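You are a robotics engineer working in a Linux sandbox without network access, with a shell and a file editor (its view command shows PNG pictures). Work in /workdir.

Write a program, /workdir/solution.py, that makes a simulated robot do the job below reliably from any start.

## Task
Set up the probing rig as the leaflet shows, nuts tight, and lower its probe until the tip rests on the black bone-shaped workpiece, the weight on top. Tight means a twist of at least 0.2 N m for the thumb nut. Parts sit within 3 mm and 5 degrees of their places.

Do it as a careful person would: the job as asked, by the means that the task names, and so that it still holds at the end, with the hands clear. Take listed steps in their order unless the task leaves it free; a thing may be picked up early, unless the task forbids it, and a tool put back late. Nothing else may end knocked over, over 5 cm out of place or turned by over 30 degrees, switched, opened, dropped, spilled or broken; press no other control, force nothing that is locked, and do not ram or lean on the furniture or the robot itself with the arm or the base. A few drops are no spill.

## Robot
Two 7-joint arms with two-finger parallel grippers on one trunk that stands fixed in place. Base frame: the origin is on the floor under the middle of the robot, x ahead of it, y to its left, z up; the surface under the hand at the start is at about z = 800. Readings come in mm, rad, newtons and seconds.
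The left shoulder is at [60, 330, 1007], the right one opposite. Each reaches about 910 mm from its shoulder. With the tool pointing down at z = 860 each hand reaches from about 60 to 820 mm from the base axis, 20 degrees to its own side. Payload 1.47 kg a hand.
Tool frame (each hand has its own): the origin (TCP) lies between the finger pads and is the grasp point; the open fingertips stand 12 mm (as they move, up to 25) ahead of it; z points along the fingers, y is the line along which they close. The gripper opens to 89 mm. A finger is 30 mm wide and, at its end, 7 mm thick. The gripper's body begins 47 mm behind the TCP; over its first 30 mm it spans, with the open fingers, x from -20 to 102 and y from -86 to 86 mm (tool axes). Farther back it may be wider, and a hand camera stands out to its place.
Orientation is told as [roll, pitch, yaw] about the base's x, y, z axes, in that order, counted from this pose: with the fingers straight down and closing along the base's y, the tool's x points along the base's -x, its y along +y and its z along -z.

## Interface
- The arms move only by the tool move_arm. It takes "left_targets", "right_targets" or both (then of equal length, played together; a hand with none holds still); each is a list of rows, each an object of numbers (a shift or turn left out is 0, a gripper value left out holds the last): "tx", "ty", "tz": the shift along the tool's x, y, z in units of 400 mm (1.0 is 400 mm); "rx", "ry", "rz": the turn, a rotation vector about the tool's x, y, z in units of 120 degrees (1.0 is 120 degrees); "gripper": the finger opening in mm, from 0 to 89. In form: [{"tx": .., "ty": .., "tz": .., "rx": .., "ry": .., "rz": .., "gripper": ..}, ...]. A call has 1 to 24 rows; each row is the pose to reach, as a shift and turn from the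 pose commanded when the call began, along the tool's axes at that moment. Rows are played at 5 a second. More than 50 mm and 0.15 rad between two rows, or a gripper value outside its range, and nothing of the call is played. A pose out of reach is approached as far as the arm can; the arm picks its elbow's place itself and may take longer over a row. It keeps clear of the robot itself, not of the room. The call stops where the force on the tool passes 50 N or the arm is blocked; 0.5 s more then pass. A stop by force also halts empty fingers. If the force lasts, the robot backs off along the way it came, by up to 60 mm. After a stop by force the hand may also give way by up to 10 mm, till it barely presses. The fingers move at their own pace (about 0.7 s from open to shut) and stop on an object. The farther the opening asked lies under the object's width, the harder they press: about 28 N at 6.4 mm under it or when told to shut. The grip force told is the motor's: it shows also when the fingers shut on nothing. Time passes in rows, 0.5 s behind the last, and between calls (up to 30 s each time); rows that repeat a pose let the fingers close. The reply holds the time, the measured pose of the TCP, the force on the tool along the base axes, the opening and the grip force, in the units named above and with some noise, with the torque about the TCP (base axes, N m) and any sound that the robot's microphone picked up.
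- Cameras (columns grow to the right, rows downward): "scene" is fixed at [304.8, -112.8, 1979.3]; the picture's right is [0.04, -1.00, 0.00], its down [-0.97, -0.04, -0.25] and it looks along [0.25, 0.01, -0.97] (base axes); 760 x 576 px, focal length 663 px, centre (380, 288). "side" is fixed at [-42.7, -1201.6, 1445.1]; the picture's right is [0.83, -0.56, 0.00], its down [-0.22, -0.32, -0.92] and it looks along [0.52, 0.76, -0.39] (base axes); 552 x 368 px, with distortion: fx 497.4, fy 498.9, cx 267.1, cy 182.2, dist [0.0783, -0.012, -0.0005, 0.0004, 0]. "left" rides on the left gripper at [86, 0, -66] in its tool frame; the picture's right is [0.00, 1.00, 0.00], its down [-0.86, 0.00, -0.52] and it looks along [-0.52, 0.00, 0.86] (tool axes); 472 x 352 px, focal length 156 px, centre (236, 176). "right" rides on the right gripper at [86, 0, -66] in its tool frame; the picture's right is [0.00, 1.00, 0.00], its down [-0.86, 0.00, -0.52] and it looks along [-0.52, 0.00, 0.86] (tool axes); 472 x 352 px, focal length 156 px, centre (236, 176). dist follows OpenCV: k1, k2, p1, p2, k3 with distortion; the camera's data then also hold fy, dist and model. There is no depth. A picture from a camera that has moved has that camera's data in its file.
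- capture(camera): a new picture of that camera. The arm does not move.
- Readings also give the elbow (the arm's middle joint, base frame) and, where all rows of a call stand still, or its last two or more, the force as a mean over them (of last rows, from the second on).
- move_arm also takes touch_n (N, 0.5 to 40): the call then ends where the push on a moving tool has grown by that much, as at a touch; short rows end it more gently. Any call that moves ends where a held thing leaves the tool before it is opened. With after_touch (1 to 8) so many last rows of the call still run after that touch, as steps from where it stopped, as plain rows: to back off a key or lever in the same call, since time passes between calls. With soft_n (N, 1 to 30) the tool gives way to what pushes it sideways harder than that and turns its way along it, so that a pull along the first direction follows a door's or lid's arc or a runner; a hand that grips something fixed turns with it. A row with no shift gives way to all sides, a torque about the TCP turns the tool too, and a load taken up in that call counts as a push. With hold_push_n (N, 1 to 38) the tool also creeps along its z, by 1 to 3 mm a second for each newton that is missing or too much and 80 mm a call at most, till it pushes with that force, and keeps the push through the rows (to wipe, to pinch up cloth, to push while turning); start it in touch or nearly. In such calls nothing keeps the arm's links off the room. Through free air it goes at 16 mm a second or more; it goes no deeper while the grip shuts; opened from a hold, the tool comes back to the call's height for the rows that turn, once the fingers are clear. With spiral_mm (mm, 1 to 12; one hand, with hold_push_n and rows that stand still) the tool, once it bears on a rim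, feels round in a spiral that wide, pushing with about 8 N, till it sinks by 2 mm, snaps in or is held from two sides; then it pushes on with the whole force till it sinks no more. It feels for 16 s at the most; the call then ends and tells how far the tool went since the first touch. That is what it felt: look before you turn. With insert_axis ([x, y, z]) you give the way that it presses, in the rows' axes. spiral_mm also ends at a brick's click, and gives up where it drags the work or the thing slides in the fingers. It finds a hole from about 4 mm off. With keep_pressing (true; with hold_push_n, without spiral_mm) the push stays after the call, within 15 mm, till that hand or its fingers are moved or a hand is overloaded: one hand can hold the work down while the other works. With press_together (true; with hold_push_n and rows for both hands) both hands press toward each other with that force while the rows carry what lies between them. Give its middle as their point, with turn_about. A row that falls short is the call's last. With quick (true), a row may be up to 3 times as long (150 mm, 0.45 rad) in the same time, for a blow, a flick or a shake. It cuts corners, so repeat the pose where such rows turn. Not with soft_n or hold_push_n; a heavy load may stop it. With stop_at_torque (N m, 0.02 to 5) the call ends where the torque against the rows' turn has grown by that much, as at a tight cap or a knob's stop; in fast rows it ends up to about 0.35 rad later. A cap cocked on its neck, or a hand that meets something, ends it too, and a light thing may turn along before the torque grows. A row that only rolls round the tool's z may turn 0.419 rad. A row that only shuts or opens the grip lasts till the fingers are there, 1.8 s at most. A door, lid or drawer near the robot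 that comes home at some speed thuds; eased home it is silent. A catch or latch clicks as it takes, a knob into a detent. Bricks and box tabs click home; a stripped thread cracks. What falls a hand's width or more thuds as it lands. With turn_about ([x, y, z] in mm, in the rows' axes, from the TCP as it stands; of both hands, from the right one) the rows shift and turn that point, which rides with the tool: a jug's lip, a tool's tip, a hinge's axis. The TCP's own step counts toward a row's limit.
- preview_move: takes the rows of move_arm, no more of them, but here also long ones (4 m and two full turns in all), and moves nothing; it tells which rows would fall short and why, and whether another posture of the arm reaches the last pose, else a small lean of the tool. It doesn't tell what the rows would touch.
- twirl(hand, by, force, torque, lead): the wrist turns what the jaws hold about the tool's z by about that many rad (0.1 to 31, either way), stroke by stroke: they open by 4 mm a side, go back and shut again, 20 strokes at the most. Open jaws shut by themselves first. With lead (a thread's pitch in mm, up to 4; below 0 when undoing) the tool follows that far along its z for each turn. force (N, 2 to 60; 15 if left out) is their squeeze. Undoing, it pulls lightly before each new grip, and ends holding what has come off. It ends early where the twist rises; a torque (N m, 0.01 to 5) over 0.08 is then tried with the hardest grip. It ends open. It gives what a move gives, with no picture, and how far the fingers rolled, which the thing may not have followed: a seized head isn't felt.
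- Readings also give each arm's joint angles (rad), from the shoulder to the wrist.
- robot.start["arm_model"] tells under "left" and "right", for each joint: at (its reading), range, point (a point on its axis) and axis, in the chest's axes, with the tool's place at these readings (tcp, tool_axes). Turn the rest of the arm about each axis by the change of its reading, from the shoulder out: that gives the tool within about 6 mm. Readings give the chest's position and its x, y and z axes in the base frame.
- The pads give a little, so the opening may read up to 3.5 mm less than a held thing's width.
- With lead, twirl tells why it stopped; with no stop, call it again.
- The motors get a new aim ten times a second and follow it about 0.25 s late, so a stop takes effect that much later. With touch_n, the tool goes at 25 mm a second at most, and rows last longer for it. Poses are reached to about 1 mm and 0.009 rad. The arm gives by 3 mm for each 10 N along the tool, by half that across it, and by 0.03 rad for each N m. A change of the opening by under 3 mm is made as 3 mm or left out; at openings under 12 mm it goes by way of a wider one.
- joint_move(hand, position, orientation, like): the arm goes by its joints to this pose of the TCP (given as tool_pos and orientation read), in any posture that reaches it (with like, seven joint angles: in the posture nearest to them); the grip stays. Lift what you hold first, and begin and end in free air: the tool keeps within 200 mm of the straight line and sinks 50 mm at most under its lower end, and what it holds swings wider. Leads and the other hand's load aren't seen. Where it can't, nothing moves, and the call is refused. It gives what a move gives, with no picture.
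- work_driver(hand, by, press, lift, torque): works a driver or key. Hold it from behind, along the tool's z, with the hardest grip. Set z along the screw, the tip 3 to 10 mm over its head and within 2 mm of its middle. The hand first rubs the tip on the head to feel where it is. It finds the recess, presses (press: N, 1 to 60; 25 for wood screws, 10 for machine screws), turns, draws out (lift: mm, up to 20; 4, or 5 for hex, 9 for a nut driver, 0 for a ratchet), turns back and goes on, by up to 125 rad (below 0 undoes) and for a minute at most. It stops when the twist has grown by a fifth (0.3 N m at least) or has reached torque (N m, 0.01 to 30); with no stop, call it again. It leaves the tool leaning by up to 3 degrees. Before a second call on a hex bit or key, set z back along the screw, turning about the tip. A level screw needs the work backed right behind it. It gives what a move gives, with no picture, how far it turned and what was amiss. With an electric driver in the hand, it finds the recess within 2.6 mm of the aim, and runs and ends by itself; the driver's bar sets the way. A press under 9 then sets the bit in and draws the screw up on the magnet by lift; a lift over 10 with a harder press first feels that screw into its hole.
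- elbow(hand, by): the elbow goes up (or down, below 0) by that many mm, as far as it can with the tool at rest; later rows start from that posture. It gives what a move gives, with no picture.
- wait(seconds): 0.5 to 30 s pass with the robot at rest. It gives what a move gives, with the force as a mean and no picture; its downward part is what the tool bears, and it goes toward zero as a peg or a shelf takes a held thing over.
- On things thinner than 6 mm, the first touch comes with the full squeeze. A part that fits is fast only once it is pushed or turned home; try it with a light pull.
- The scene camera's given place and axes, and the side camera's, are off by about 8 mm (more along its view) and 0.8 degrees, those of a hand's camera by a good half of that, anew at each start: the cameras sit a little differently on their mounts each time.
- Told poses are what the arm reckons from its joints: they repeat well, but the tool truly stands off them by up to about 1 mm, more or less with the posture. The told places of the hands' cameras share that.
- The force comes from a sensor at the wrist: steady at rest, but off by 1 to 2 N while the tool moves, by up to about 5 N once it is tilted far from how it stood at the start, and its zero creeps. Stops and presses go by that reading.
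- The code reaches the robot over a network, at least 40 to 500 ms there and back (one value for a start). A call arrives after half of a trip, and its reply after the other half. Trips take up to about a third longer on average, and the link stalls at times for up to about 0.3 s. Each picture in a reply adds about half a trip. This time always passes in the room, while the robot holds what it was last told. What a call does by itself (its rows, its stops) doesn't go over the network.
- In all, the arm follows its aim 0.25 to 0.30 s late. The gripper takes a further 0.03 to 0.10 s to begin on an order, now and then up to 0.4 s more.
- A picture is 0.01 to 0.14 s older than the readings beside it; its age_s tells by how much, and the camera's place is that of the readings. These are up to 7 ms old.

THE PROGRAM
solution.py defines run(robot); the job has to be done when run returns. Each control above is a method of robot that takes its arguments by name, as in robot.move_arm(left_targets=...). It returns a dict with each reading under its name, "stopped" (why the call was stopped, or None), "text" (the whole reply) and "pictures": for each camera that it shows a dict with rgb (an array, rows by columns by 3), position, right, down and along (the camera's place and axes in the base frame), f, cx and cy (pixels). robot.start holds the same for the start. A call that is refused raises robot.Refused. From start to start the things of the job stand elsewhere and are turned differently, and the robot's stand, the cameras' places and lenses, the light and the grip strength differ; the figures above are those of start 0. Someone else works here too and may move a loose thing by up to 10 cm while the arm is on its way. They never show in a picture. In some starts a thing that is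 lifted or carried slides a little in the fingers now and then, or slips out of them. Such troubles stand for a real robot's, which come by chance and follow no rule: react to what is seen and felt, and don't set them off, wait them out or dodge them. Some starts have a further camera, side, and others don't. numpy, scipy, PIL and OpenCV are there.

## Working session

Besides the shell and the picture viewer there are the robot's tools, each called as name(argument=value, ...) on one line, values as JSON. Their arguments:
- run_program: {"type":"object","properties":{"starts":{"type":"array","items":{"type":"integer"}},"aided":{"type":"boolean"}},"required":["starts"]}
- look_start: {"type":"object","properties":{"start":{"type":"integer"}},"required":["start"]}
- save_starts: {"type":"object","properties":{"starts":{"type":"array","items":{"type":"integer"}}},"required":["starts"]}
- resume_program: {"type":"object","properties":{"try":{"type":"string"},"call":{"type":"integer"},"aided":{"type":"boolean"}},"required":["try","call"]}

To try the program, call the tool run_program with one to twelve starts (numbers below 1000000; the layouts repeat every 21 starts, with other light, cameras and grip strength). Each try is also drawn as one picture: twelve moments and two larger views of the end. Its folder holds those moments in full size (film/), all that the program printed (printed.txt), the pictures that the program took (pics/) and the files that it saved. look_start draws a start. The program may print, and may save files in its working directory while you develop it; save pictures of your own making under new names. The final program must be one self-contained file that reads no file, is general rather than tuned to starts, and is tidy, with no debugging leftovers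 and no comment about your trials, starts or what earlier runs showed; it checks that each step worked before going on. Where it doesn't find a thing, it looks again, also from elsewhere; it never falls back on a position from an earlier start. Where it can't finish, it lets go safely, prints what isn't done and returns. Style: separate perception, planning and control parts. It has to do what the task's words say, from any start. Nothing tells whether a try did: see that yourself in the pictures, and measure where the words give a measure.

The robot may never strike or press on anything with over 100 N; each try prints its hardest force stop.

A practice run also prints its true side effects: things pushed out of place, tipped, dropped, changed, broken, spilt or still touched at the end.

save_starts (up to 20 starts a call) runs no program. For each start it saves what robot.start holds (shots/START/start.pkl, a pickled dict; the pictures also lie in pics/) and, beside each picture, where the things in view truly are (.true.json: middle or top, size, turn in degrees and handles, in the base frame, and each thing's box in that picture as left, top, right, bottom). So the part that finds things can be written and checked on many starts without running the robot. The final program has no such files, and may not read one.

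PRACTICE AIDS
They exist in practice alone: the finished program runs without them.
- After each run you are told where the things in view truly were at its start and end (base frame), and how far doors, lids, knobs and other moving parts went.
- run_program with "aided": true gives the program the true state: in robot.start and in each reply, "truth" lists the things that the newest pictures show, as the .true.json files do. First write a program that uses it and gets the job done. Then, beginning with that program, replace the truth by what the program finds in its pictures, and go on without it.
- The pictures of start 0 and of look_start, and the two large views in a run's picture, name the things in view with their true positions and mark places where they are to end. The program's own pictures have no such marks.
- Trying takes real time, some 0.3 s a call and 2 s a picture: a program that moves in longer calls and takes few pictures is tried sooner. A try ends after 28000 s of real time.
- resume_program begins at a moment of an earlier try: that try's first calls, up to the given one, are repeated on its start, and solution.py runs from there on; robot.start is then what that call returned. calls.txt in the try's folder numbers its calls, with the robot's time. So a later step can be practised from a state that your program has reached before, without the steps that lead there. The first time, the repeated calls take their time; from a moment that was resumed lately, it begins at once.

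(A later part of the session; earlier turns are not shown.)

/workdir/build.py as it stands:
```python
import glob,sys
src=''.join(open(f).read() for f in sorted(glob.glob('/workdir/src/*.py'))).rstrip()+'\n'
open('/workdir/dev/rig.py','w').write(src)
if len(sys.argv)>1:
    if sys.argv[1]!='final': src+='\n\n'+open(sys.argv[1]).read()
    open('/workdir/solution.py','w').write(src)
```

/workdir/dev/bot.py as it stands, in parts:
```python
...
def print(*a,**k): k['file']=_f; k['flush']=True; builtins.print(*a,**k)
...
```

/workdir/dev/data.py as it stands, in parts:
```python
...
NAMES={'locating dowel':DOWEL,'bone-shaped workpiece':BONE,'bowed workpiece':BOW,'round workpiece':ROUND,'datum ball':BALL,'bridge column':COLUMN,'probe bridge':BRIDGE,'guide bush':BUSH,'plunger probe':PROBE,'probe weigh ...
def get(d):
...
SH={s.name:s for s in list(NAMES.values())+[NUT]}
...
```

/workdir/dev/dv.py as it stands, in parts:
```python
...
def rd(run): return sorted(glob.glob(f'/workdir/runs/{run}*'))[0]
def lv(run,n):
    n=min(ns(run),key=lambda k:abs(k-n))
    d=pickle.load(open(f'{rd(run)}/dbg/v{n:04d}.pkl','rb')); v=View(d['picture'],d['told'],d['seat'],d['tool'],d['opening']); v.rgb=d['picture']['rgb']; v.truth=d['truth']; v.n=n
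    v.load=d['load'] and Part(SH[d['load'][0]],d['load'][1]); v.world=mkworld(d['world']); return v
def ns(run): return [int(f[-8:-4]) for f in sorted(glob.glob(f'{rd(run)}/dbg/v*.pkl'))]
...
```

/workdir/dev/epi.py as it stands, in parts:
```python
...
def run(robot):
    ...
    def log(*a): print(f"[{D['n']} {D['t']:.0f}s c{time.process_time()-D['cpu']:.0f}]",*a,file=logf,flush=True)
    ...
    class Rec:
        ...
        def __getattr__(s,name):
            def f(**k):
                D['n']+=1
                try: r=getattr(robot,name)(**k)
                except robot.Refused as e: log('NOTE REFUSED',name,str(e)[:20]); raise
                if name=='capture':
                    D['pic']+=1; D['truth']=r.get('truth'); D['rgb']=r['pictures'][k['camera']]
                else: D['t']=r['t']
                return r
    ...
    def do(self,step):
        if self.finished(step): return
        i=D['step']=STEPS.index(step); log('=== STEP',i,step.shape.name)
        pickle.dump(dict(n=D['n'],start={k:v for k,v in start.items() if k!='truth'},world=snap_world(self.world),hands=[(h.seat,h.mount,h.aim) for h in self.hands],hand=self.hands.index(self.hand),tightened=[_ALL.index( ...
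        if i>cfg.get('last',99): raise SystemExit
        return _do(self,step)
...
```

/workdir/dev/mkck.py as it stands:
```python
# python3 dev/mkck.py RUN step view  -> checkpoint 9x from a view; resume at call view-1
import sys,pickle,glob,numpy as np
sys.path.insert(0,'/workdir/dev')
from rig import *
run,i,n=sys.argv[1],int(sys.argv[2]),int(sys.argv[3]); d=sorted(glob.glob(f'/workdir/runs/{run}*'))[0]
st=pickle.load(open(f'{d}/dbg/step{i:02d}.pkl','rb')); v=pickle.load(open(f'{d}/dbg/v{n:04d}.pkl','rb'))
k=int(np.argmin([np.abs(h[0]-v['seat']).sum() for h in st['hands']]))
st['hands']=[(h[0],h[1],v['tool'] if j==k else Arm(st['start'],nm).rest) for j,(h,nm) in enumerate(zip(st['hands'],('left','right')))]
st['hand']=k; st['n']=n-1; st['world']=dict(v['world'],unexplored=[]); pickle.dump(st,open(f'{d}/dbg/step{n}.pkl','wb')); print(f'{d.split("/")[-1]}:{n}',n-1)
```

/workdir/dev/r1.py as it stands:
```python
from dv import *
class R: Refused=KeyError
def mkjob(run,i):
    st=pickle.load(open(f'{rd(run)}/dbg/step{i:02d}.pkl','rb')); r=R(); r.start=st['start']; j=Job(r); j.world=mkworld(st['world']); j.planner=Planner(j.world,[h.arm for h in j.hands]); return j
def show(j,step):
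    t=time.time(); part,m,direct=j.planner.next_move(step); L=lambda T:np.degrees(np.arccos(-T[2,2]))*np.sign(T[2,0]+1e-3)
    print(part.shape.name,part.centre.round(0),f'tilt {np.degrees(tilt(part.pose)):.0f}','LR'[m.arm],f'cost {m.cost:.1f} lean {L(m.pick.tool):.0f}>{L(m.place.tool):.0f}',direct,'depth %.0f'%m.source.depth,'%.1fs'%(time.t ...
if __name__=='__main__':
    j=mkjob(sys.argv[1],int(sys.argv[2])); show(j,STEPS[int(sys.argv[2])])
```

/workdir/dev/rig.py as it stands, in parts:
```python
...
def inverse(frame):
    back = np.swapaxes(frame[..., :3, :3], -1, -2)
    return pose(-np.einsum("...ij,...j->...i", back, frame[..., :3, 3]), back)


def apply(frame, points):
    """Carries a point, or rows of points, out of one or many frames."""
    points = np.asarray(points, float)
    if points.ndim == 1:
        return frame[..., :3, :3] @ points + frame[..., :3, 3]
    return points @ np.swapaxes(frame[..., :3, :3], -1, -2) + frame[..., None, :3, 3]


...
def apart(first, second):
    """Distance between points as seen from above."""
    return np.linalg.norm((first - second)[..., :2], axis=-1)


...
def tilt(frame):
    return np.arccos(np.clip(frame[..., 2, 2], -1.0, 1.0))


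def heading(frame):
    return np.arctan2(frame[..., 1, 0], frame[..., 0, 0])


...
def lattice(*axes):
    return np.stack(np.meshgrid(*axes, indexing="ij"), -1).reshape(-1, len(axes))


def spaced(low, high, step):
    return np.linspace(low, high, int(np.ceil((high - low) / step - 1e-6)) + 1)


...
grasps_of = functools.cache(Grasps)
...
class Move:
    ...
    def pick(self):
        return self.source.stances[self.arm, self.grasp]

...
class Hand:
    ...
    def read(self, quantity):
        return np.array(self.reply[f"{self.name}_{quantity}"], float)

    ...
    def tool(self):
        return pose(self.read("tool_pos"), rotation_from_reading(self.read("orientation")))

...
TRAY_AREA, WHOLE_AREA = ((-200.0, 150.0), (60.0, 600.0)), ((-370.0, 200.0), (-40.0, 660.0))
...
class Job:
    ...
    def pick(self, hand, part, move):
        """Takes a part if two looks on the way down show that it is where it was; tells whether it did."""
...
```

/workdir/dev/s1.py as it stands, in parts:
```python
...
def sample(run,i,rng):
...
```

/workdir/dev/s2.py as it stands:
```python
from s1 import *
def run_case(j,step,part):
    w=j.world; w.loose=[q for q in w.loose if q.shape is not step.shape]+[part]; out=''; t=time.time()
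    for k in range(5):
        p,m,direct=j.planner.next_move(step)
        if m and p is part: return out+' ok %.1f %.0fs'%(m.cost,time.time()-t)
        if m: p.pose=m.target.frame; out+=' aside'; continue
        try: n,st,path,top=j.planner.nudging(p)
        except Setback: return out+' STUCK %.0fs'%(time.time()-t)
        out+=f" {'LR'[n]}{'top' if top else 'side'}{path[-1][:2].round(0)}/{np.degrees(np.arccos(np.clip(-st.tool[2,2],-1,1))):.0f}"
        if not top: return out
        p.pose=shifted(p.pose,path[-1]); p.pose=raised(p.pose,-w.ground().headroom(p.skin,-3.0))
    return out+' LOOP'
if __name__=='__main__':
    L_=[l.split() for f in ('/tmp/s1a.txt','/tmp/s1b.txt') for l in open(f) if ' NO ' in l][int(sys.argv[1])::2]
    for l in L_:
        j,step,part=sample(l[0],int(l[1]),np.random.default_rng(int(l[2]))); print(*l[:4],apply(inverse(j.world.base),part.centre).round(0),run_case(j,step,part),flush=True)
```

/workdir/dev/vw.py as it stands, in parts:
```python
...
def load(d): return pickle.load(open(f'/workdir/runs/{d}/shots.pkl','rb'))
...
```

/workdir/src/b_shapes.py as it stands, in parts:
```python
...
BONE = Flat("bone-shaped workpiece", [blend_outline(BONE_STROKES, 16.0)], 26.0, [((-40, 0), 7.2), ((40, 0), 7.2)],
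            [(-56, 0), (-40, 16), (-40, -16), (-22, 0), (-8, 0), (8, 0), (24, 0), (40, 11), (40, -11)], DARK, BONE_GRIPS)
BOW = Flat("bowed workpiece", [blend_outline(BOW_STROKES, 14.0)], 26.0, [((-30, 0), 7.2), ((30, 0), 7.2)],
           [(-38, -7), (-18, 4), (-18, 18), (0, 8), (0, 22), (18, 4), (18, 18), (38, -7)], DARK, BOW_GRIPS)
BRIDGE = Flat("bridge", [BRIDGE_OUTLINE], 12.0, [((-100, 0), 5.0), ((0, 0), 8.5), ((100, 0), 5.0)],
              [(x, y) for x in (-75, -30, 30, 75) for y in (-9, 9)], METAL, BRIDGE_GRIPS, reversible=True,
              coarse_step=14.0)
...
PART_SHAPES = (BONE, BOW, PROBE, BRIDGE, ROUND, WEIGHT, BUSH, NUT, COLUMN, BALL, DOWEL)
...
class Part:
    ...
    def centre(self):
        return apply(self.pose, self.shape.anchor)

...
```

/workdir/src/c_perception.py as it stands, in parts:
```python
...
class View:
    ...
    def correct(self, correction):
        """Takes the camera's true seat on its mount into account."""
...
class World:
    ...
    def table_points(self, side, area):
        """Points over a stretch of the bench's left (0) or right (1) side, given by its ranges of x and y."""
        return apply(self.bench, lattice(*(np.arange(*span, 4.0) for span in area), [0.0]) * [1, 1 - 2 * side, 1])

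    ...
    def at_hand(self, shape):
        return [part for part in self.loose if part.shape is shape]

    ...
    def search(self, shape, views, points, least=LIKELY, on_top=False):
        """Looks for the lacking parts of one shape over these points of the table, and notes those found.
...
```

```bash
cd /workdir/dev; cat > u1.py <<'X'
from dv import *
import re
def group(run,n,k):
    N=[m for m in ns(run) if m<=n][-k:]; return [lv(run,m) for m in N]
def terr(v,p):
    T=[t for t in v.truth or [] if NAMES.get(t['name']) is p.shape]
    if not T: return ''
    c=apply(p.pose,[0,0,p.shape.height/2]) if p.shape.round else p.centre
    t=min(T,key=lambda t:np.linalg.norm(c-t['centre'])); return f"err {(c-t['centre']).round(1)} t{t['tilt']} yaw {np.degrees(heading(p.pose)):.0f}/{t['yaw']}"
def reviews(run):
    for l in open(rd(run)+'/log.txt'):
        m=re.match(r'\[(\d+) .*REVIEW \[([^\]]*)\] (\S+) (\d+) views',l)
        if m: yield int(m[1]),np.array(m[2].split(),float),float(m[3]),int(m[4])
if __name__=='__main__':
    run=sys.argv[1]; shape=SH[[s for s in SH if s.startswith(sys.argv[2])][0]]
    for n,spot,reach,k in reviews(run):
        if str(n) not in sys.argv[3:]: continue
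        V=group(run,n,k); w=V[-1].world; w.loose=[p for p in w.loose if p.shape is not shape]; w.missed=[]; w.decoys=[]; t=time.time()
        pts=spot+lattice(*[spaced(-reach,reach,4.0)]*2,[0.0]); w.search(shape,V,pts[apart(pts,spot)<=reach],0.2)
        print(n,k,[f'{p.centre.round(0)} t{np.degrees(tilt(p.pose)):.0f} {p.support:.2f} {terr(V[-1],p)}' for p in w.at_hand(shape)],'%.0fs'%(time.time()-t),flush=True)
X
export OMP_NUM_THREADS=1 OPENBLAS_NUM_THREADS=1; python3 u1.py 027 bone 384 410 420 449 621 820 & python3 u1.py 027 bone 1418 1456 1481 969 1636 1793; wait
```

```text
969 3 [] 1s
1418 3 ['[642. 115. 821.] t89 0.67 err [-0.2  1.3  1.1] t90 yaw -98/-97.0'] 2s
1456 3 ['[677. -15. 821.] t90 0.61 err [1.2 1.5 0.6] t90 yaw -98/-98.0'] 2s
384 5 ['[631.  68. 828.] t90 0.61 err [0.3 0.1 0.4] t90 yaw -102/-102.0'] 21s
1481 5 ['[677. -16. 820.] t91 0.59 err [0.5 0.  0.4] t90 yaw -98/-98.0'] 25s
1636 3 [] 1s
1793 3 [] 1s
410 5 ['[630.  69. 829.] t90 0.57 err [ 0.1 -0.   0.6] t90 yaw -112/-112.0'] 19s
420 3 ['[630.  68. 829.] t89 0.66 err [ 0.  -0.8  0.8] t90 yaw -112/-112.0'] 2s
449 5 ['[631.  69. 828.] t90 0.60 err [0.2 1.  0.4] t90 yaw -112/-111.0'] 23s
621 5 ['[633.  68. 829.] t90 0.60 err [0.4 0.7 0.6] t90 yaw -109/-109.0'] 23s
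820 5 ['[642. 115. 820.] t90 0.60 err [0.  1.2 0.3] t90 yaw -97/-97.0'] 20s
```

```bash
cd /workdir/dev; cat > u2.py <<'X'
from u1 import *
from r1 import mkjob
for run in sys.argv[1:]:
    j=mkjob(run,0); w=j.world; n0=pickle.load(open(f'{rd(run)}/dbg/step00.pkl','rb'))['n']
    V=[lv(run,n) for n in ns(run) if n<=n0]; out=run; t=time.time()
    for side,shapes in enumerate(((BONE,BOW),(BRIDGE,))):
        h=j.hands[side]; seat=pickle.load(open(f'{rd(run)}/dbg/step00.pkl','rb'))['hands'][side]
        VV=[v for v in V if np.abs(inverse(v.tool)@v.told-seat[1]).max()<1e-3]
        for v in VV: v.correct(seat[0])
        for shape in shapes:
            old=w.at_hand(shape)[0]; keep=list(w.loose); w.loose=[p for p in w.loose if p.shape in PART_SHAPES[:PART_SHAPES.index(shape)]]
            w.search(shape,VV,w.table_points(side,TRAY_AREA)); new=w.at_hand(shape)
            out+=f' | {shape.name[:4]} {old.support:.2f}>'+(f'{new[0].support:.2f} d{np.linalg.norm(new[0].centre-old.centre):.1f}' if new else 'NONE'); w.loose=keep
    print(out,'%.0fs'%(time.time()-t),flush=True)
X
export OMP_NUM_THREADS=1 OPENBLAS_NUM_THREADS=1; python3 u2.py 026_start7 026_start11 026_start12 026_start14 & python3 u2.py 026_start15 026_start16 026_start17 026_start18; wait
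cat > u3.py <<'X'
from s2 import *
for l in [l.split() for f in ('/tmp/s1a.txt','/tmp/s1b.txt') for l in open(f) if ' NO ' in l and 'bone' in l]:
    j,step,part=sample(l[0],int(l[1]),np.random.default_rng(int(l[2]))); p,m,d=show(j,step); print(m.target.frame[:3,3],np.degrees(tilt(m.target.frame)),m.pick.tool[:3,3]-part.centre)
print([len(grasps_of(s).costs) for s in PART_SHAPES])
X
python3 u3.py
```

```text
026_start15 | bone 0.66>0.67 d0.0 | bowe 0.65>0.65 d0.0 | brid 0.75>0.73 d0.0 22s
026_start7 | bone 0.69>0.70 d0.0 | bowe 0.69>0.69 d0.0 | brid 0.62>0.62 d1.2 23s
026_start16 | bone 0.64>0.64 d0.0 | bowe 0.67>0.68 d0.0 | brid 0.78>0.76 d0.0 23s
026_start11 | bone 0.70>0.71 d0.0 | bowe 0.70>0.71 d0.0 | brid 0.75>0.75 d0.8 22s
026_start12 | bone 0.71>0.72 d0.0 | bowe 0.70>0.71 d0.0 | brid 0.73>0.73 d0.0 18s
026_start17 | bone 0.72>0.73 d0.0 | bowe 0.73>0.73 d0.0 | brid 0.71>0.68 d0.0 26s
026_start14 | bone 0.71>0.71 d0.0 | bowe 0.71>0.72 d0.0 | brid 0.73>0.71 d0.0 22s
026_start18 | bone 0.67>0.68 d0.0 | bowe 0.67>0.67 d0.0 | brid 0.74>0.72 d0.2 24s
bone-shaped workpiece [560. 351. 830.] tilt 90 L cost 2.5 lean nan>43 False depth 4 3.1s
[335.01 578.86 817.42] 47.03187222274667 [-14.12 -32.5   37.65]
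bone-shaped workpiece [668. 284. 830.] tilt 90 L cost 2.4 lean 0>43 False depth 0 2.8s
[382.18  56.26 817.42] 47.03187222274667 [ 31.42 -16.38  37.65]
bone-shaped workpiece [644.  49. 842.] tilt 90 L cost 3.5 lean 29>50 False depth 20 2.4s
[432.54 542.34 817.42] 47.03187222274667 [28.99  2.13 33.79]
[2068, 970, 1963, 1548, 2365, 1639, 3252, 2724, 3856, 3268, 1496]/workdir/dev/r1.py:6: RuntimeWarning: invalid value encountered in arccos
  t=time.time(); part,m,direct=j.planner.next_move(step); L=lambda T:np.degrees(np.arccos(-T[2,2]))*np.sign(T[2,0]+1e-3)
```

```bash
cd /workdir; python3 - <<'X'
s=open('/workdir/dev/epi.py').read()
s=s.replace("""                D['n']+=1
""","""                D['n']+=1
                if D['n']-D.get('n0',D['n'])>cfg.get('most',650): log('SETBACK dev limit'); raise SystemExit
""")
s=s.replace("""log('=== STEP',i,step.shape.name)
""","""log('=== STEP',i,step.shape.name); D['n0']=D['n']
""")
open('/workdir/dev/epi.py','w').write(s)
X
python3 build.py dev/epi.py; echo '{"drop":0.5,"seed":1}' > cfg.json
df -h /workdir | tail -1; du -sh runs
```

```text
/dev/vda        252G  8.3G   73G  11% /
6.7G	runs
```

run_program(starts=[19,20,1,4,6,12,16,3], aided=true)

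```text
start 19: the program ran to its end; ended at 1938 s after 1241 calls; force stops 0; side effects: none; picture: runs/028_start19/film.png
truly, at the start (base frame, mm): probing base middle [512.0, 68.0, 858.0], turned 100.0 degrees; locating dowel middle [641.0, 406.0, 827.0], turned -173.0 degrees; locating dowel middle [540.0, 384.0, 827.0], turned 47.0 degrees; locating dowel middle [512.0, 393.0, 827.0], turned -19.0 degrees; locating dowel middle [634.0, 378.0, 827.0], turned 95.0 degrees; locating dowel middle [697.0, 413.0, 827.0], turned -149.0 degrees; bone-shaped workpiece middle [655.0, 511.0, 818.0], turned 153.0 degrees; bowed workpiece middle [696.0, 305.0, 819.0], turned 109.0 degrees; round workpiece middle [599.0, 307.0, 819.0], turned 95.0 degrees; datum ball middle [526.0, 517.0, 828.0], turned -59.0 degrees; bridge column middle [656.0, -248.0, 842.0], turned -178.0 degrees; bridge column middle [603.0, -178.0, 842.0], turned 101.0 degrees; probe bridge middle [699.0, -258.0, 822.0], turned -89.0 degrees; guide bush middle [527.0, -196.0, 818.0], turned -6.0 degrees; plunger probe middle [584.0, -295.0, 827.0], turned -174.0 degrees; probe weight middle [580.0, -368.0, 813.0], turned 118.0 degrees
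truly, at the end (base frame, mm): probing base middle [512.0, 68.0, 858.0], turned 100.0 degrees; locating dowel middle [579.0, -14.0, 827.0], turned 157.0 degrees; locating dowel middle [569.0, 45.0, 827.0], turned 29.0 degrees; locating dowel middle [480.0, 22.0, 827.0], turned 71.0 degrees; locating dowel middle [551.0, 107.0, 827.0], turned -21.0 degrees; locating dowel middle [466.0, 101.0, 827.0], turned 167.0 degrees; bone-shaped workpiece middle [473.0, 57.0, 831.0], turned 100.0 degrees; bowed workpiece middle [567.0, 14.0, 831.0], turned 99.0 degrees; round workpiece middle [552.0, 107.0, 831.0], turned 64.0 degrees; datum ball middle [540.0, 172.0, 835.0], turned -106.0 degrees; bridge column middle [490.0, -37.0, 854.0], turned -164.0 degrees; bridge column middle [456.0, 159.0, 854.0], turned -125.0 degrees; probe bridge middle [473.0, 61.0, 896.0], turned -81.0 degrees; guide bush middle [473.0, 62.0, 904.0], turned 29.0 degrees; plunger probe middle [473.0, 62.0, 917.0], turned -169.0 degrees; probe weight middle [474.0, 64.0, 981.0], turned 162.0 degrees
The rig is set up.

start 20: the program ran to its end; ended at 1951 s after 1234 calls; force stops 0; side effects: rig bridge on the floor; picture: runs/028_start20/film.png
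truly, at the start (base frame, mm): probing base middle [670.0, 26.0, 858.0], turned -87.0 degrees; locating dowel middle [541.0, 187.0, 821.0], turned 77.0 degrees; locating dowel middle [564.0, 325.0, 827.0], turned 156.0 degrees; locating dowel middle [632.0, 189.0, 827.0], turned -174.0 degrees; locating dowel middle [681.0, 308.0, 827.0], turned -156.0 degrees; locating dowel middle [617.0, 477.0, 806.0], turned -1.0 degrees; bone-shaped workpiece middle [730.0, 379.0, 819.0], turned -90.0 degrees; bowed workpiece middle [738.0, 224.0, 819.0], turned 103.0 degrees; round workpiece middle [657.0, 401.0, 819.0], turned 157.0 degrees; datum ball middle [549.0, 281.0, 828.0], turned -65.0 degrees; bridge column middle [698.0, -308.0, 842.0], turned 142.0 degrees; bridge column middle [611.0, -414.0, 842.0], turned 127.0 degrees; probe bridge middle [769.0, -373.0, 815.0], turned 88.0 degrees; guide bush middle [647.0, -277.0, 818.0], turned -69.0 degrees; plunger probe middle [659.0, -216.0, 879.0], turned -90.0 degrees; probe weight middle [545.0, -379.0, 811.0], turned -180.0 degrees
truly, at the end (base frame, mm): probing base middle [657.0, 18.0, 858.0], turned -95.0 degrees; locating dowel middle [700.0, 54.0, 827.0], turned -49.0 degrees; locating dowel middle [612.0, 114.0, 827.0], turned 118.0 degrees; locating dowel middle [608.0, 54.0, 827.0], turned 148.0 degrees; locating dowel middle [694.0, -25.0, 827.0], turned 152.0 degrees; locating dowel middle [610.0, -10.0, 827.0], turned -174.0 degrees; bone-shaped workpiece middle [697.0, 19.0, 831.0], turned -95.0 degrees; bowed workpiece middle [618.0, 83.0, 831.0], turned -95.0 degrees; round workpiece middle [610.0, -10.0, 831.0], turned 66.0 degrees; datum ball middle [604.0, -76.0, 835.0], turned -101.0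 degrees; bridge column middle [689.0, -86.0, 854.0], turned -176.0 degrees; bridge column middle [705.0, 115.0, 854.0], turned 174.0 degrees; probe bridge middle [882.0, -960.0, 6.0], turned -106.0 degrees; guide bush middle [647.0, -277.0, 819.0], turned -69.0 degrees; plunger probe middle [659.0, -216.0, 879.0], turned -90.0 degrees; probe weight middle [544.0, -379.0, 811.0], turned -180.0 degrees

start 1: the program ran to its end; ended at 1991 s after 1200 calls; force stops 0; side effects: rig bow was dropped, not set down; rig nut0 was dropped, not set down; rig bone was dropped, not set down; rig column1 was dropped, not set down; picture: runs/028_start1/film.png
truly, at the start (base frame, mm): probing base middle [560.0, 65.0, 858.0], turned -90.0 degrees; locating dowel middle [490.0, 475.0, 827.0], turned -90.0 degrees; locating dowel middle [473.0, 367.0, 827.0], turned 26.0 degrees; locating dowel middle [521.0, 502.0, 827.0], turned -16.0 degrees; locating dowel middle [566.0, 339.0, 827.0], turned -117.0 degrees; locating dowel middle [434.0, 301.0, 806.0], turned 90.0 degrees; bone-shaped workpiece middle [668.0, 462.0, 819.0], turned -121.0 degrees; bowed workpiece middle [628.0, 285.0, 819.0], turned -90.0 degrees; round workpiece middle [561.0, 428.0, 819.0], turned 163.0 degrees; datum ball middle [485.0, 519.0, 828.0], turned 108.0 degrees; bridge column middle [403.0, -319.0, 811.0], turned 92.0 degrees; bridge column middle [588.0, -366.0, 842.0], turned -37.0 degrees; probe bridge middle [635.0, -235.0, 822.0], turned -90.0 degrees; guide bush middle [576.0, -130.0, 818.0], turned -98.0 degrees; plunger probe middle [516.0, -120.0, 830.0], turned 154.0 degrees; probe weight middle [525.0, -388.0, 811.0], turned 47.0 degrees
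truly, at the end (base frame, mm): probing base middle [560.0, 65.0, 858.0], turned -90.0 degrees; locating dowel middle [600.0, 25.0, 827.0], turned -20.0 degrees; locating dowel middle [600.0, 105.0, 827.0], turned -35.0 degrees; locating dowel middle [508.0, 97.0, 827.0], turned 9.0 degrees; locating dowel middle [515.0, 33.0, 827.0], turned 88.0 degrees; locating dowel middle [508.0, 157.0, 827.0], turned 14.0 degrees; bone-shaped workpiece middle [600.0, 69.0, 831.0], turned -89.0 degrees; bowed workpiece middle [516.0, 128.0, 831.0], turned -90.0 degrees; round workpiece middle [516.0, 33.0, 831.0], turned 103.0 degrees; datum ball middle [515.0, -33.0, 835.0], turned -164.0 degrees; bridge column middle [601.0, 165.0, 854.0], turned -147.0 degrees; bridge column middle [600.0, -35.0, 854.0], turned -34.0 degrees; probe bridge middle [600.0, 65.0, 896.0], turned -90.0 degrees; guide bush middle [599.0, 65.0, 904.0], turned -41.0 degrees; plunger probe middle [599.0, 65.0, 917.0], turned 127.0 degrees; probe weight middle [599.0, 64.0, 981.0], turned 139.0 degrees
The rig is set up.

start 4: the program ran to its end; ended at 4861 s after 2644 calls; force stops 0; side effects: none; picture: runs/028_start4/film.png
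truly, at the start (base frame, mm): probing base middle [483.0, 132.0, 858.0], turned -9.0 degrees; locating dowel middle [457.0, 488.0, 827.0], turned 34.0 degrees; locating dowel middle [671.0, 318.0, 821.0], turned 107.0 degrees; locating dowel middle [444.0, 368.0, 821.0], turned 17.0 degrees; locating dowel middle [433.0, 267.0, 806.0], turned 109.0 degrees; locating dowel middle [540.0, 491.0, 827.0], turned 79.0 degrees; bone-shaped workpiece middle [650.0, 517.0, 819.0], turned 93.0 degrees; bowed workpiece middle [546.0, 307.0, 819.0], turned 91.0 degrees; round workpiece middle [544.0, 394.0, 819.0], turned 174.0 degrees; datum ball middle [443.0, 530.0, 828.0], turned 8.0 degrees; bridge column middle [539.0, -251.0, 817.0], turned -144.0 degrees; bridge column middle [541.0, -369.0, 811.0], turned -5.0 degrees; probe bridge middle [635.0, -185.0, 822.0], turned -90.0 degrees; guide bush middle [578.0, -33.0, 813.0], turned 101.0 degrees; plunger probe middle [533.0, -173.0, 824.0], turned -35.0 degrees; probe weight middle [464.0, -303.0, 813.0], turned -114.0 degrees
truly, at the end (base frame, mm): probing base middle [483.0, 132.0, 858.0], turned -9.0 degrees; locating dowel middle [528.0, 166.0, 827.0], turned -132.0 degrees; locating dowel middle [508.0, 83.0, 827.0], turned -157.0 degrees; locating dowel middle [443.0, 86.0, 827.0], turned -3.0 degrees; locating dowel middle [384.0, 95.0, 827.0], turned 59.0 degrees; locating dowel middle [449.0, 178.0, 827.0], turned 49.0 degrees; bone-shaped workpiece middle [484.0, 173.0, 831.0], turned -8.0 degrees; bowed workpiece middle [414.0, 98.0, 831.0], turned -9.0 degrees; round workpiece middle [508.0, 82.0, 831.0], turned 102.0 degrees; datum ball middle [573.0, 73.0, 835.0], turned -49.0 degrees; bridge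 column middle [587.0, 157.0, 854.0], turned 118.0 degrees; bridge column middle [390.0, 187.0, 854.0], turned -177.0 degrees; probe bridge middle [489.0, 172.0, 896.0], turned 172.0 degrees; guide bush middle [489.0, 172.0, 904.0], turned -173.0 degrees; plunger probe middle [490.0, 172.0, 917.0], turned -156.0 degrees; probe weight middle [493.0, 173.0, 981.0], turned -84.0 degrees
The rig is set up.

start 6: the program ran to its end; ended at 2988 s after 1885 calls; force stops 0; side effects: rig column1 was dropped, not set down; rig column0 was dropped, not set down; rig bone was dropped, not set down; rig nut1 was dropped, not set down; rig bridge was dropped, not set down; rig probe was dropped, not set down; picture: runs/028_start6/film.png
truly, at the start (base frame, mm): probing base middle [660.0, -35.0, 858.0], turned -90.0 degrees; locating dowel middle [534.0, 186.0, 806.0], turned -96.0 degrees; locating dowel middle [641.0, 239.0, 827.0], turned 158.0 degrees; locating dowel middle [629.0, 274.0, 827.0], turned 46.0 degrees; locating dowel middle [775.0, 256.0, 821.0], turned -122.0 degrees; locating dowel middle [679.0, 217.0, 827.0], turned 35.0 degrees; bone-shaped workpiece middle [745.0, 353.0, 819.0], turned 151.0 degrees; bowed workpiece middle [728.0, 185.0, 819.0], turned -90.0 degrees; round workpiece middle [562.0, 135.0, 819.0], turned 115.0 degrees; datum ball middle [516.0, 384.0, 811.0], turned -87.0 degrees; bridge column middle [638.0, -356.0, 842.0], turned -128.0 degrees; bridge column middle [513.0, -394.0, 811.0], turned 90.0 degrees; probe bridge middle [735.0, -335.0, 822.0], turned -90.0 degrees; guide bush middle [684.0, -184.0, 813.0], turned -73.0 degrees; plunger probe middle [583.0, -298.0, 827.0], turned 138.0 degrees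; probe weight middle [594.0, -485.0, 811.0], turned 10.0 degrees
truly, at the end (base frame, mm): probing base middle [652.0, -30.0, 858.0], turned -86.0 degrees; locating dowel middle [609.0, -66.0, 827.0], turned 143.0 degrees; locating dowel middle [593.0, 57.0, 827.0], turned 161.0 degrees; locating dowel middle [598.0, -2.0, 827.0], turned 21.0 degrees; locating dowel middle [695.0, -67.0, 827.0], turned -163.0 degrees; locating dowel middle [689.0, 12.0, 827.0], turned 87.0 degrees; bone-shaped workpiece middle [692.0, -24.0, 831.0], turned -86.0 degrees; bowed workpiece middle [603.0, 28.0, 831.0], turned -86.0 degrees; round workpiece middle [608.0, -66.0, 831.0], turned 104.0 degrees; datum ball middle [614.0, -131.0, 835.0], turned -142.0 degrees; bridge column middle [684.0, 73.0, 854.0], turned 36.0 degrees; bridge column middle [699.0, -127.0, 854.0], turned 144.0 degrees; probe bridge middle [691.0, -27.0, 896.0], turned 94.0 degrees; guide bush middle [694.0, -22.0, 911.0], turned -142.0 degrees; plunger probe middle [656.0, -53.0, 886.0], turned 75.0 degrees; probe weight middle [594.0, -485.0, 811.0], turned 10.0 degrees

start 12: the program ran to its end; ended at 3558 s after 1785 calls; force stops 0; side effects: rig probe is still touched; picture: runs/028_start12/film.png
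truly, at the start (base frame, mm): probing base middle [501.0, 10.0, 858.0], turned -169.0 degrees; locating dowel middle [566.0, 310.0, 827.0], turned 43.0 degrees; locating dowel middle [571.0, 401.0, 827.0], turned -156.0 degrees; locating dowel middle [560.0, 203.0, 827.0], turned 92.0 degrees; locating dowel middle [507.0, 361.0, 827.0], turned -17.0 degrees; locating dowel middle [481.0, 337.0, 827.0], turned -91.0 degrees; bone-shaped workpiece middle [643.0, 426.0, 819.0], turned -59.0 degrees; bowed workpiece middle [628.0, 235.0, 819.0], turned -90.0 degrees; round workpiece middle [442.0, 201.0, 817.0], turned -177.0 degrees; datum ball middle [512.0, 425.0, 834.0], turned -64.0 degrees; bridge column middle [535.0, -191.0, 842.0], turned 176.0 degrees; bridge column middle [580.0, -170.0, 842.0], turned -94.0 degrees; probe bridge middle [634.0, -285.0, 822.0], turned -87.0 degrees; guide bush middle [490.0, -309.0, 818.0], turned -87.0 degrees; plunger probe middle [588.0, -553.0, 821.0], turned -80.0 degrees; probe weight middle [518.0, -367.0, 813.0], turned -132.0 degrees
truly, at the end (base frame, mm): probing base middle [501.0, 10.0, 858.0], turned -169.0 degrees; locating dowel middle [522.0, 68.0, 827.0], turned 116.0 degrees; locating dowel middle [581.0, 79.0, 827.0], turned 161.0 degrees; locating dowel middle [548.0, -21.0, 827.0], turned -29.0 degrees; locating dowel middle [461.0, 48.0, 827.0], turned -48.0 degrees; locating dowel middle [469.0, -37.0, 827.0], turned -122.0 degrees; bone-shaped workpiece middle [512.0, -28.0, 831.0], turned -168.0 degrees; bowed workpiece middle [552.0, 67.0, 831.0], turned -169.0 degrees; round workpiece middle [461.0, 48.0, 831.0], turned -39.0 degrees; datum ball middle [395.0, 35.0, 835.0], turned -124.0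 degrees; bridge column middle [411.0, -48.0, 854.0], turned 177.0 degrees; bridge column middle [606.0, -9.0, 854.0], turned -80.0 degrees; probe bridge middle [509.0, -28.0, 896.0], turned -169.0 degrees; guide bush middle [509.0, -28.0, 903.0], turned 122.0 degrees; plunger probe middle [146.0, -360.0, 760.0], turned 167.0 degrees; probe weight middle [518.0, -367.0, 813.0], turned -132.0 degrees

start 16: the program ran to its end; ended at 2281 s after 1424 calls; force stops 0; side effects: none; picture: runs/028_start16/film.png
truly, at the start (base frame, mm): probing base middle [660.0, -35.0, 858.0], turned -90.0 degrees; locating dowel middle [661.0, 387.0, 827.0], turned -77.0 degrees; locating dowel middle [559.0, 244.0, 827.0], turned -136.0 degrees; locating dowel middle [760.0, 119.0, 821.0], turned -37.0 degrees; locating dowel middle [616.0, 387.0, 827.0], turned -125.0 degrees; locating dowel middle [644.0, 340.0, 827.0], turned 33.0 degrees; bone-shaped workpiece middle [756.0, 382.0, 819.0], turned -106.0 degrees; bowed workpiece middle [728.0, 185.0, 819.0], turned -90.0 degrees; round workpiece middle [641.0, 248.0, 819.0], turned 126.0 degrees; datum ball middle [570.0, 415.0, 828.0], turned 176.0 degrees; bridge column middle [541.0, -299.0, 836.0], turned -8.0 degrees; bridge column middle [557.0, -228.0, 842.0], turned 45.0 degrees; probe bridge middle [735.0, -335.0, 822.0], turned -90.0 degrees; guide bush middle [524.0, -380.0, 814.0], turned 90.0 degrees; plunger probe middle [667.0, -332.0, 827.0], turned 143.0 degrees; probe weight middle [590.0, -435.0, 813.0], turned -90.0 degrees
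truly, at the end (base frame, mm): probing base middle [652.0, -31.0, 858.0], turned -86.0 degrees; locating dowel middle [610.0, -66.0, 827.0], turned -87.0 degrees; locating dowel middle [689.0, 12.0, 827.0], turned -132.0 degrees; locating dowel middle [598.0, -3.0, 827.0], turned -2.0 degrees; locating dowel middle [594.0, 57.0, 827.0], turned -153.0 degrees; locating dowel middle [695.0, -67.0, 827.0], turned -7.0 degrees; bone-shaped workpiece middle [692.0, -24.0, 831.0], turned -86.0 degrees; bowed workpiece middle [604.0, 27.0, 831.0], turned 94.0 degrees; round workpiece middle [610.0, -66.0, 831.0], turned 42.0 degrees; datum ball middle [615.0, -131.0, 835.0], turned 127.0 degrees; bridge column middle [700.0, -127.0, 854.0], turned -8.0 degrees; bridge column middle [684.0, 72.0, 854.0], turned 60.0 degrees; probe bridge middle [692.0, -27.0, 896.0], turned -86.0 degrees; guide bush middle [692.0, -28.0, 904.0], turned -140.0 degrees; plunger probe middle [691.0, -29.0, 917.0], turned 109.0 degrees; probe weight middle [690.0, -31.0, 981.0], turned -166.0 degrees
The rig is set up.

start 3: the program ran to its end; ended at 3084 s after 1704 calls; force stops 0; side effects: rig weight was dropped, not set down; rig bridge was dropped, not set down; rig column1 was dropped, not set down; rig nut1 was dropped, not set down; picture: runs/028_start3/film.png
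truly, at the start (base frame, mm): probing base middle [549.0, 13.0, 858.0], turned 7.0 degrees; locating dowel middle [707.0, 318.0, 827.0], turned -42.0 degrees; locating dowel middle [674.0, 318.0, 827.0], turned -72.0 degrees; locating dowel middle [563.0, 365.0, 827.0], turned -73.0 degrees; locating dowel middle [645.0, 379.0, 827.0], turned 11.0 degrees; locating dowel middle [576.0, 317.0, 827.0], turned -88.0 degrees; bone-shaped workpiece middle [642.0, 465.0, 818.0], turned -168.0 degrees; bowed workpiece middle [631.0, 216.0, 819.0], turned 67.0 degrees; round workpiece middle [713.0, 368.0, 819.0], turned -92.0 degrees; datum ball middle [717.0, 193.0, 834.0], turned 51.0 degrees; bridge column middle [545.0, -219.0, 842.0], turned 25.0 degrees; bridge column middle [714.0, -131.0, 836.0], turned -25.0 degrees; probe bridge middle [685.0, -285.0, 822.0], turned -90.0 degrees; guide bush middle [625.0, -374.0, 818.0], turned -93.0 degrees; plunger probe middle [609.0, -216.0, 879.0], turned -90.0 degrees; probe weight middle [498.0, -410.0, 812.0], turned 114.0 degrees
truly, at the end (base frame, mm): probing base middle [549.0, 13.0, 858.0], turned 7.0 degrees; locating dowel middle [587.0, -28.0, 827.0], turned -71.0 degrees; locating dowel middle [524.0, -43.0, 827.0], turned -113.0 degrees; locating dowel middle [464.0, -51.0, 827.0], turned -116.0 degrees; locating dowel middle [504.0, 48.0, 827.0], turned -19.0 degrees; locating dowel middle [584.0, 57.0, 827.0], turned 122.0 degrees; bone-shaped workpiece middle [540.0, 52.0, 831.0], turned 6.0 degrees; bowed workpiece middle [493.0, -40.0, 831.0], turned 7.0 degrees; round workpiece middle [587.0, -28.0, 831.0], turned -145.0 degrees; datum ball middle [652.0, -19.0, 835.0], turned -24.0 degrees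; bridge column middle [444.0, 40.0, 854.0], turned -95.0 degrees; bridge column middle [643.0, 66.0, 854.0], turned 169.0 degrees; probe bridge middle [543.0, 52.0, 896.0], turned -173.0 degrees; guide bush middle [544.0, 52.0, 904.0], turned -45.0 degrees; plunger probe middle [545.0, 52.0, 917.0], turned 10.0 degrees; probe weight middle [548.0, 52.0, 981.0], turned -158.0 degrees
The rig is set up.
```

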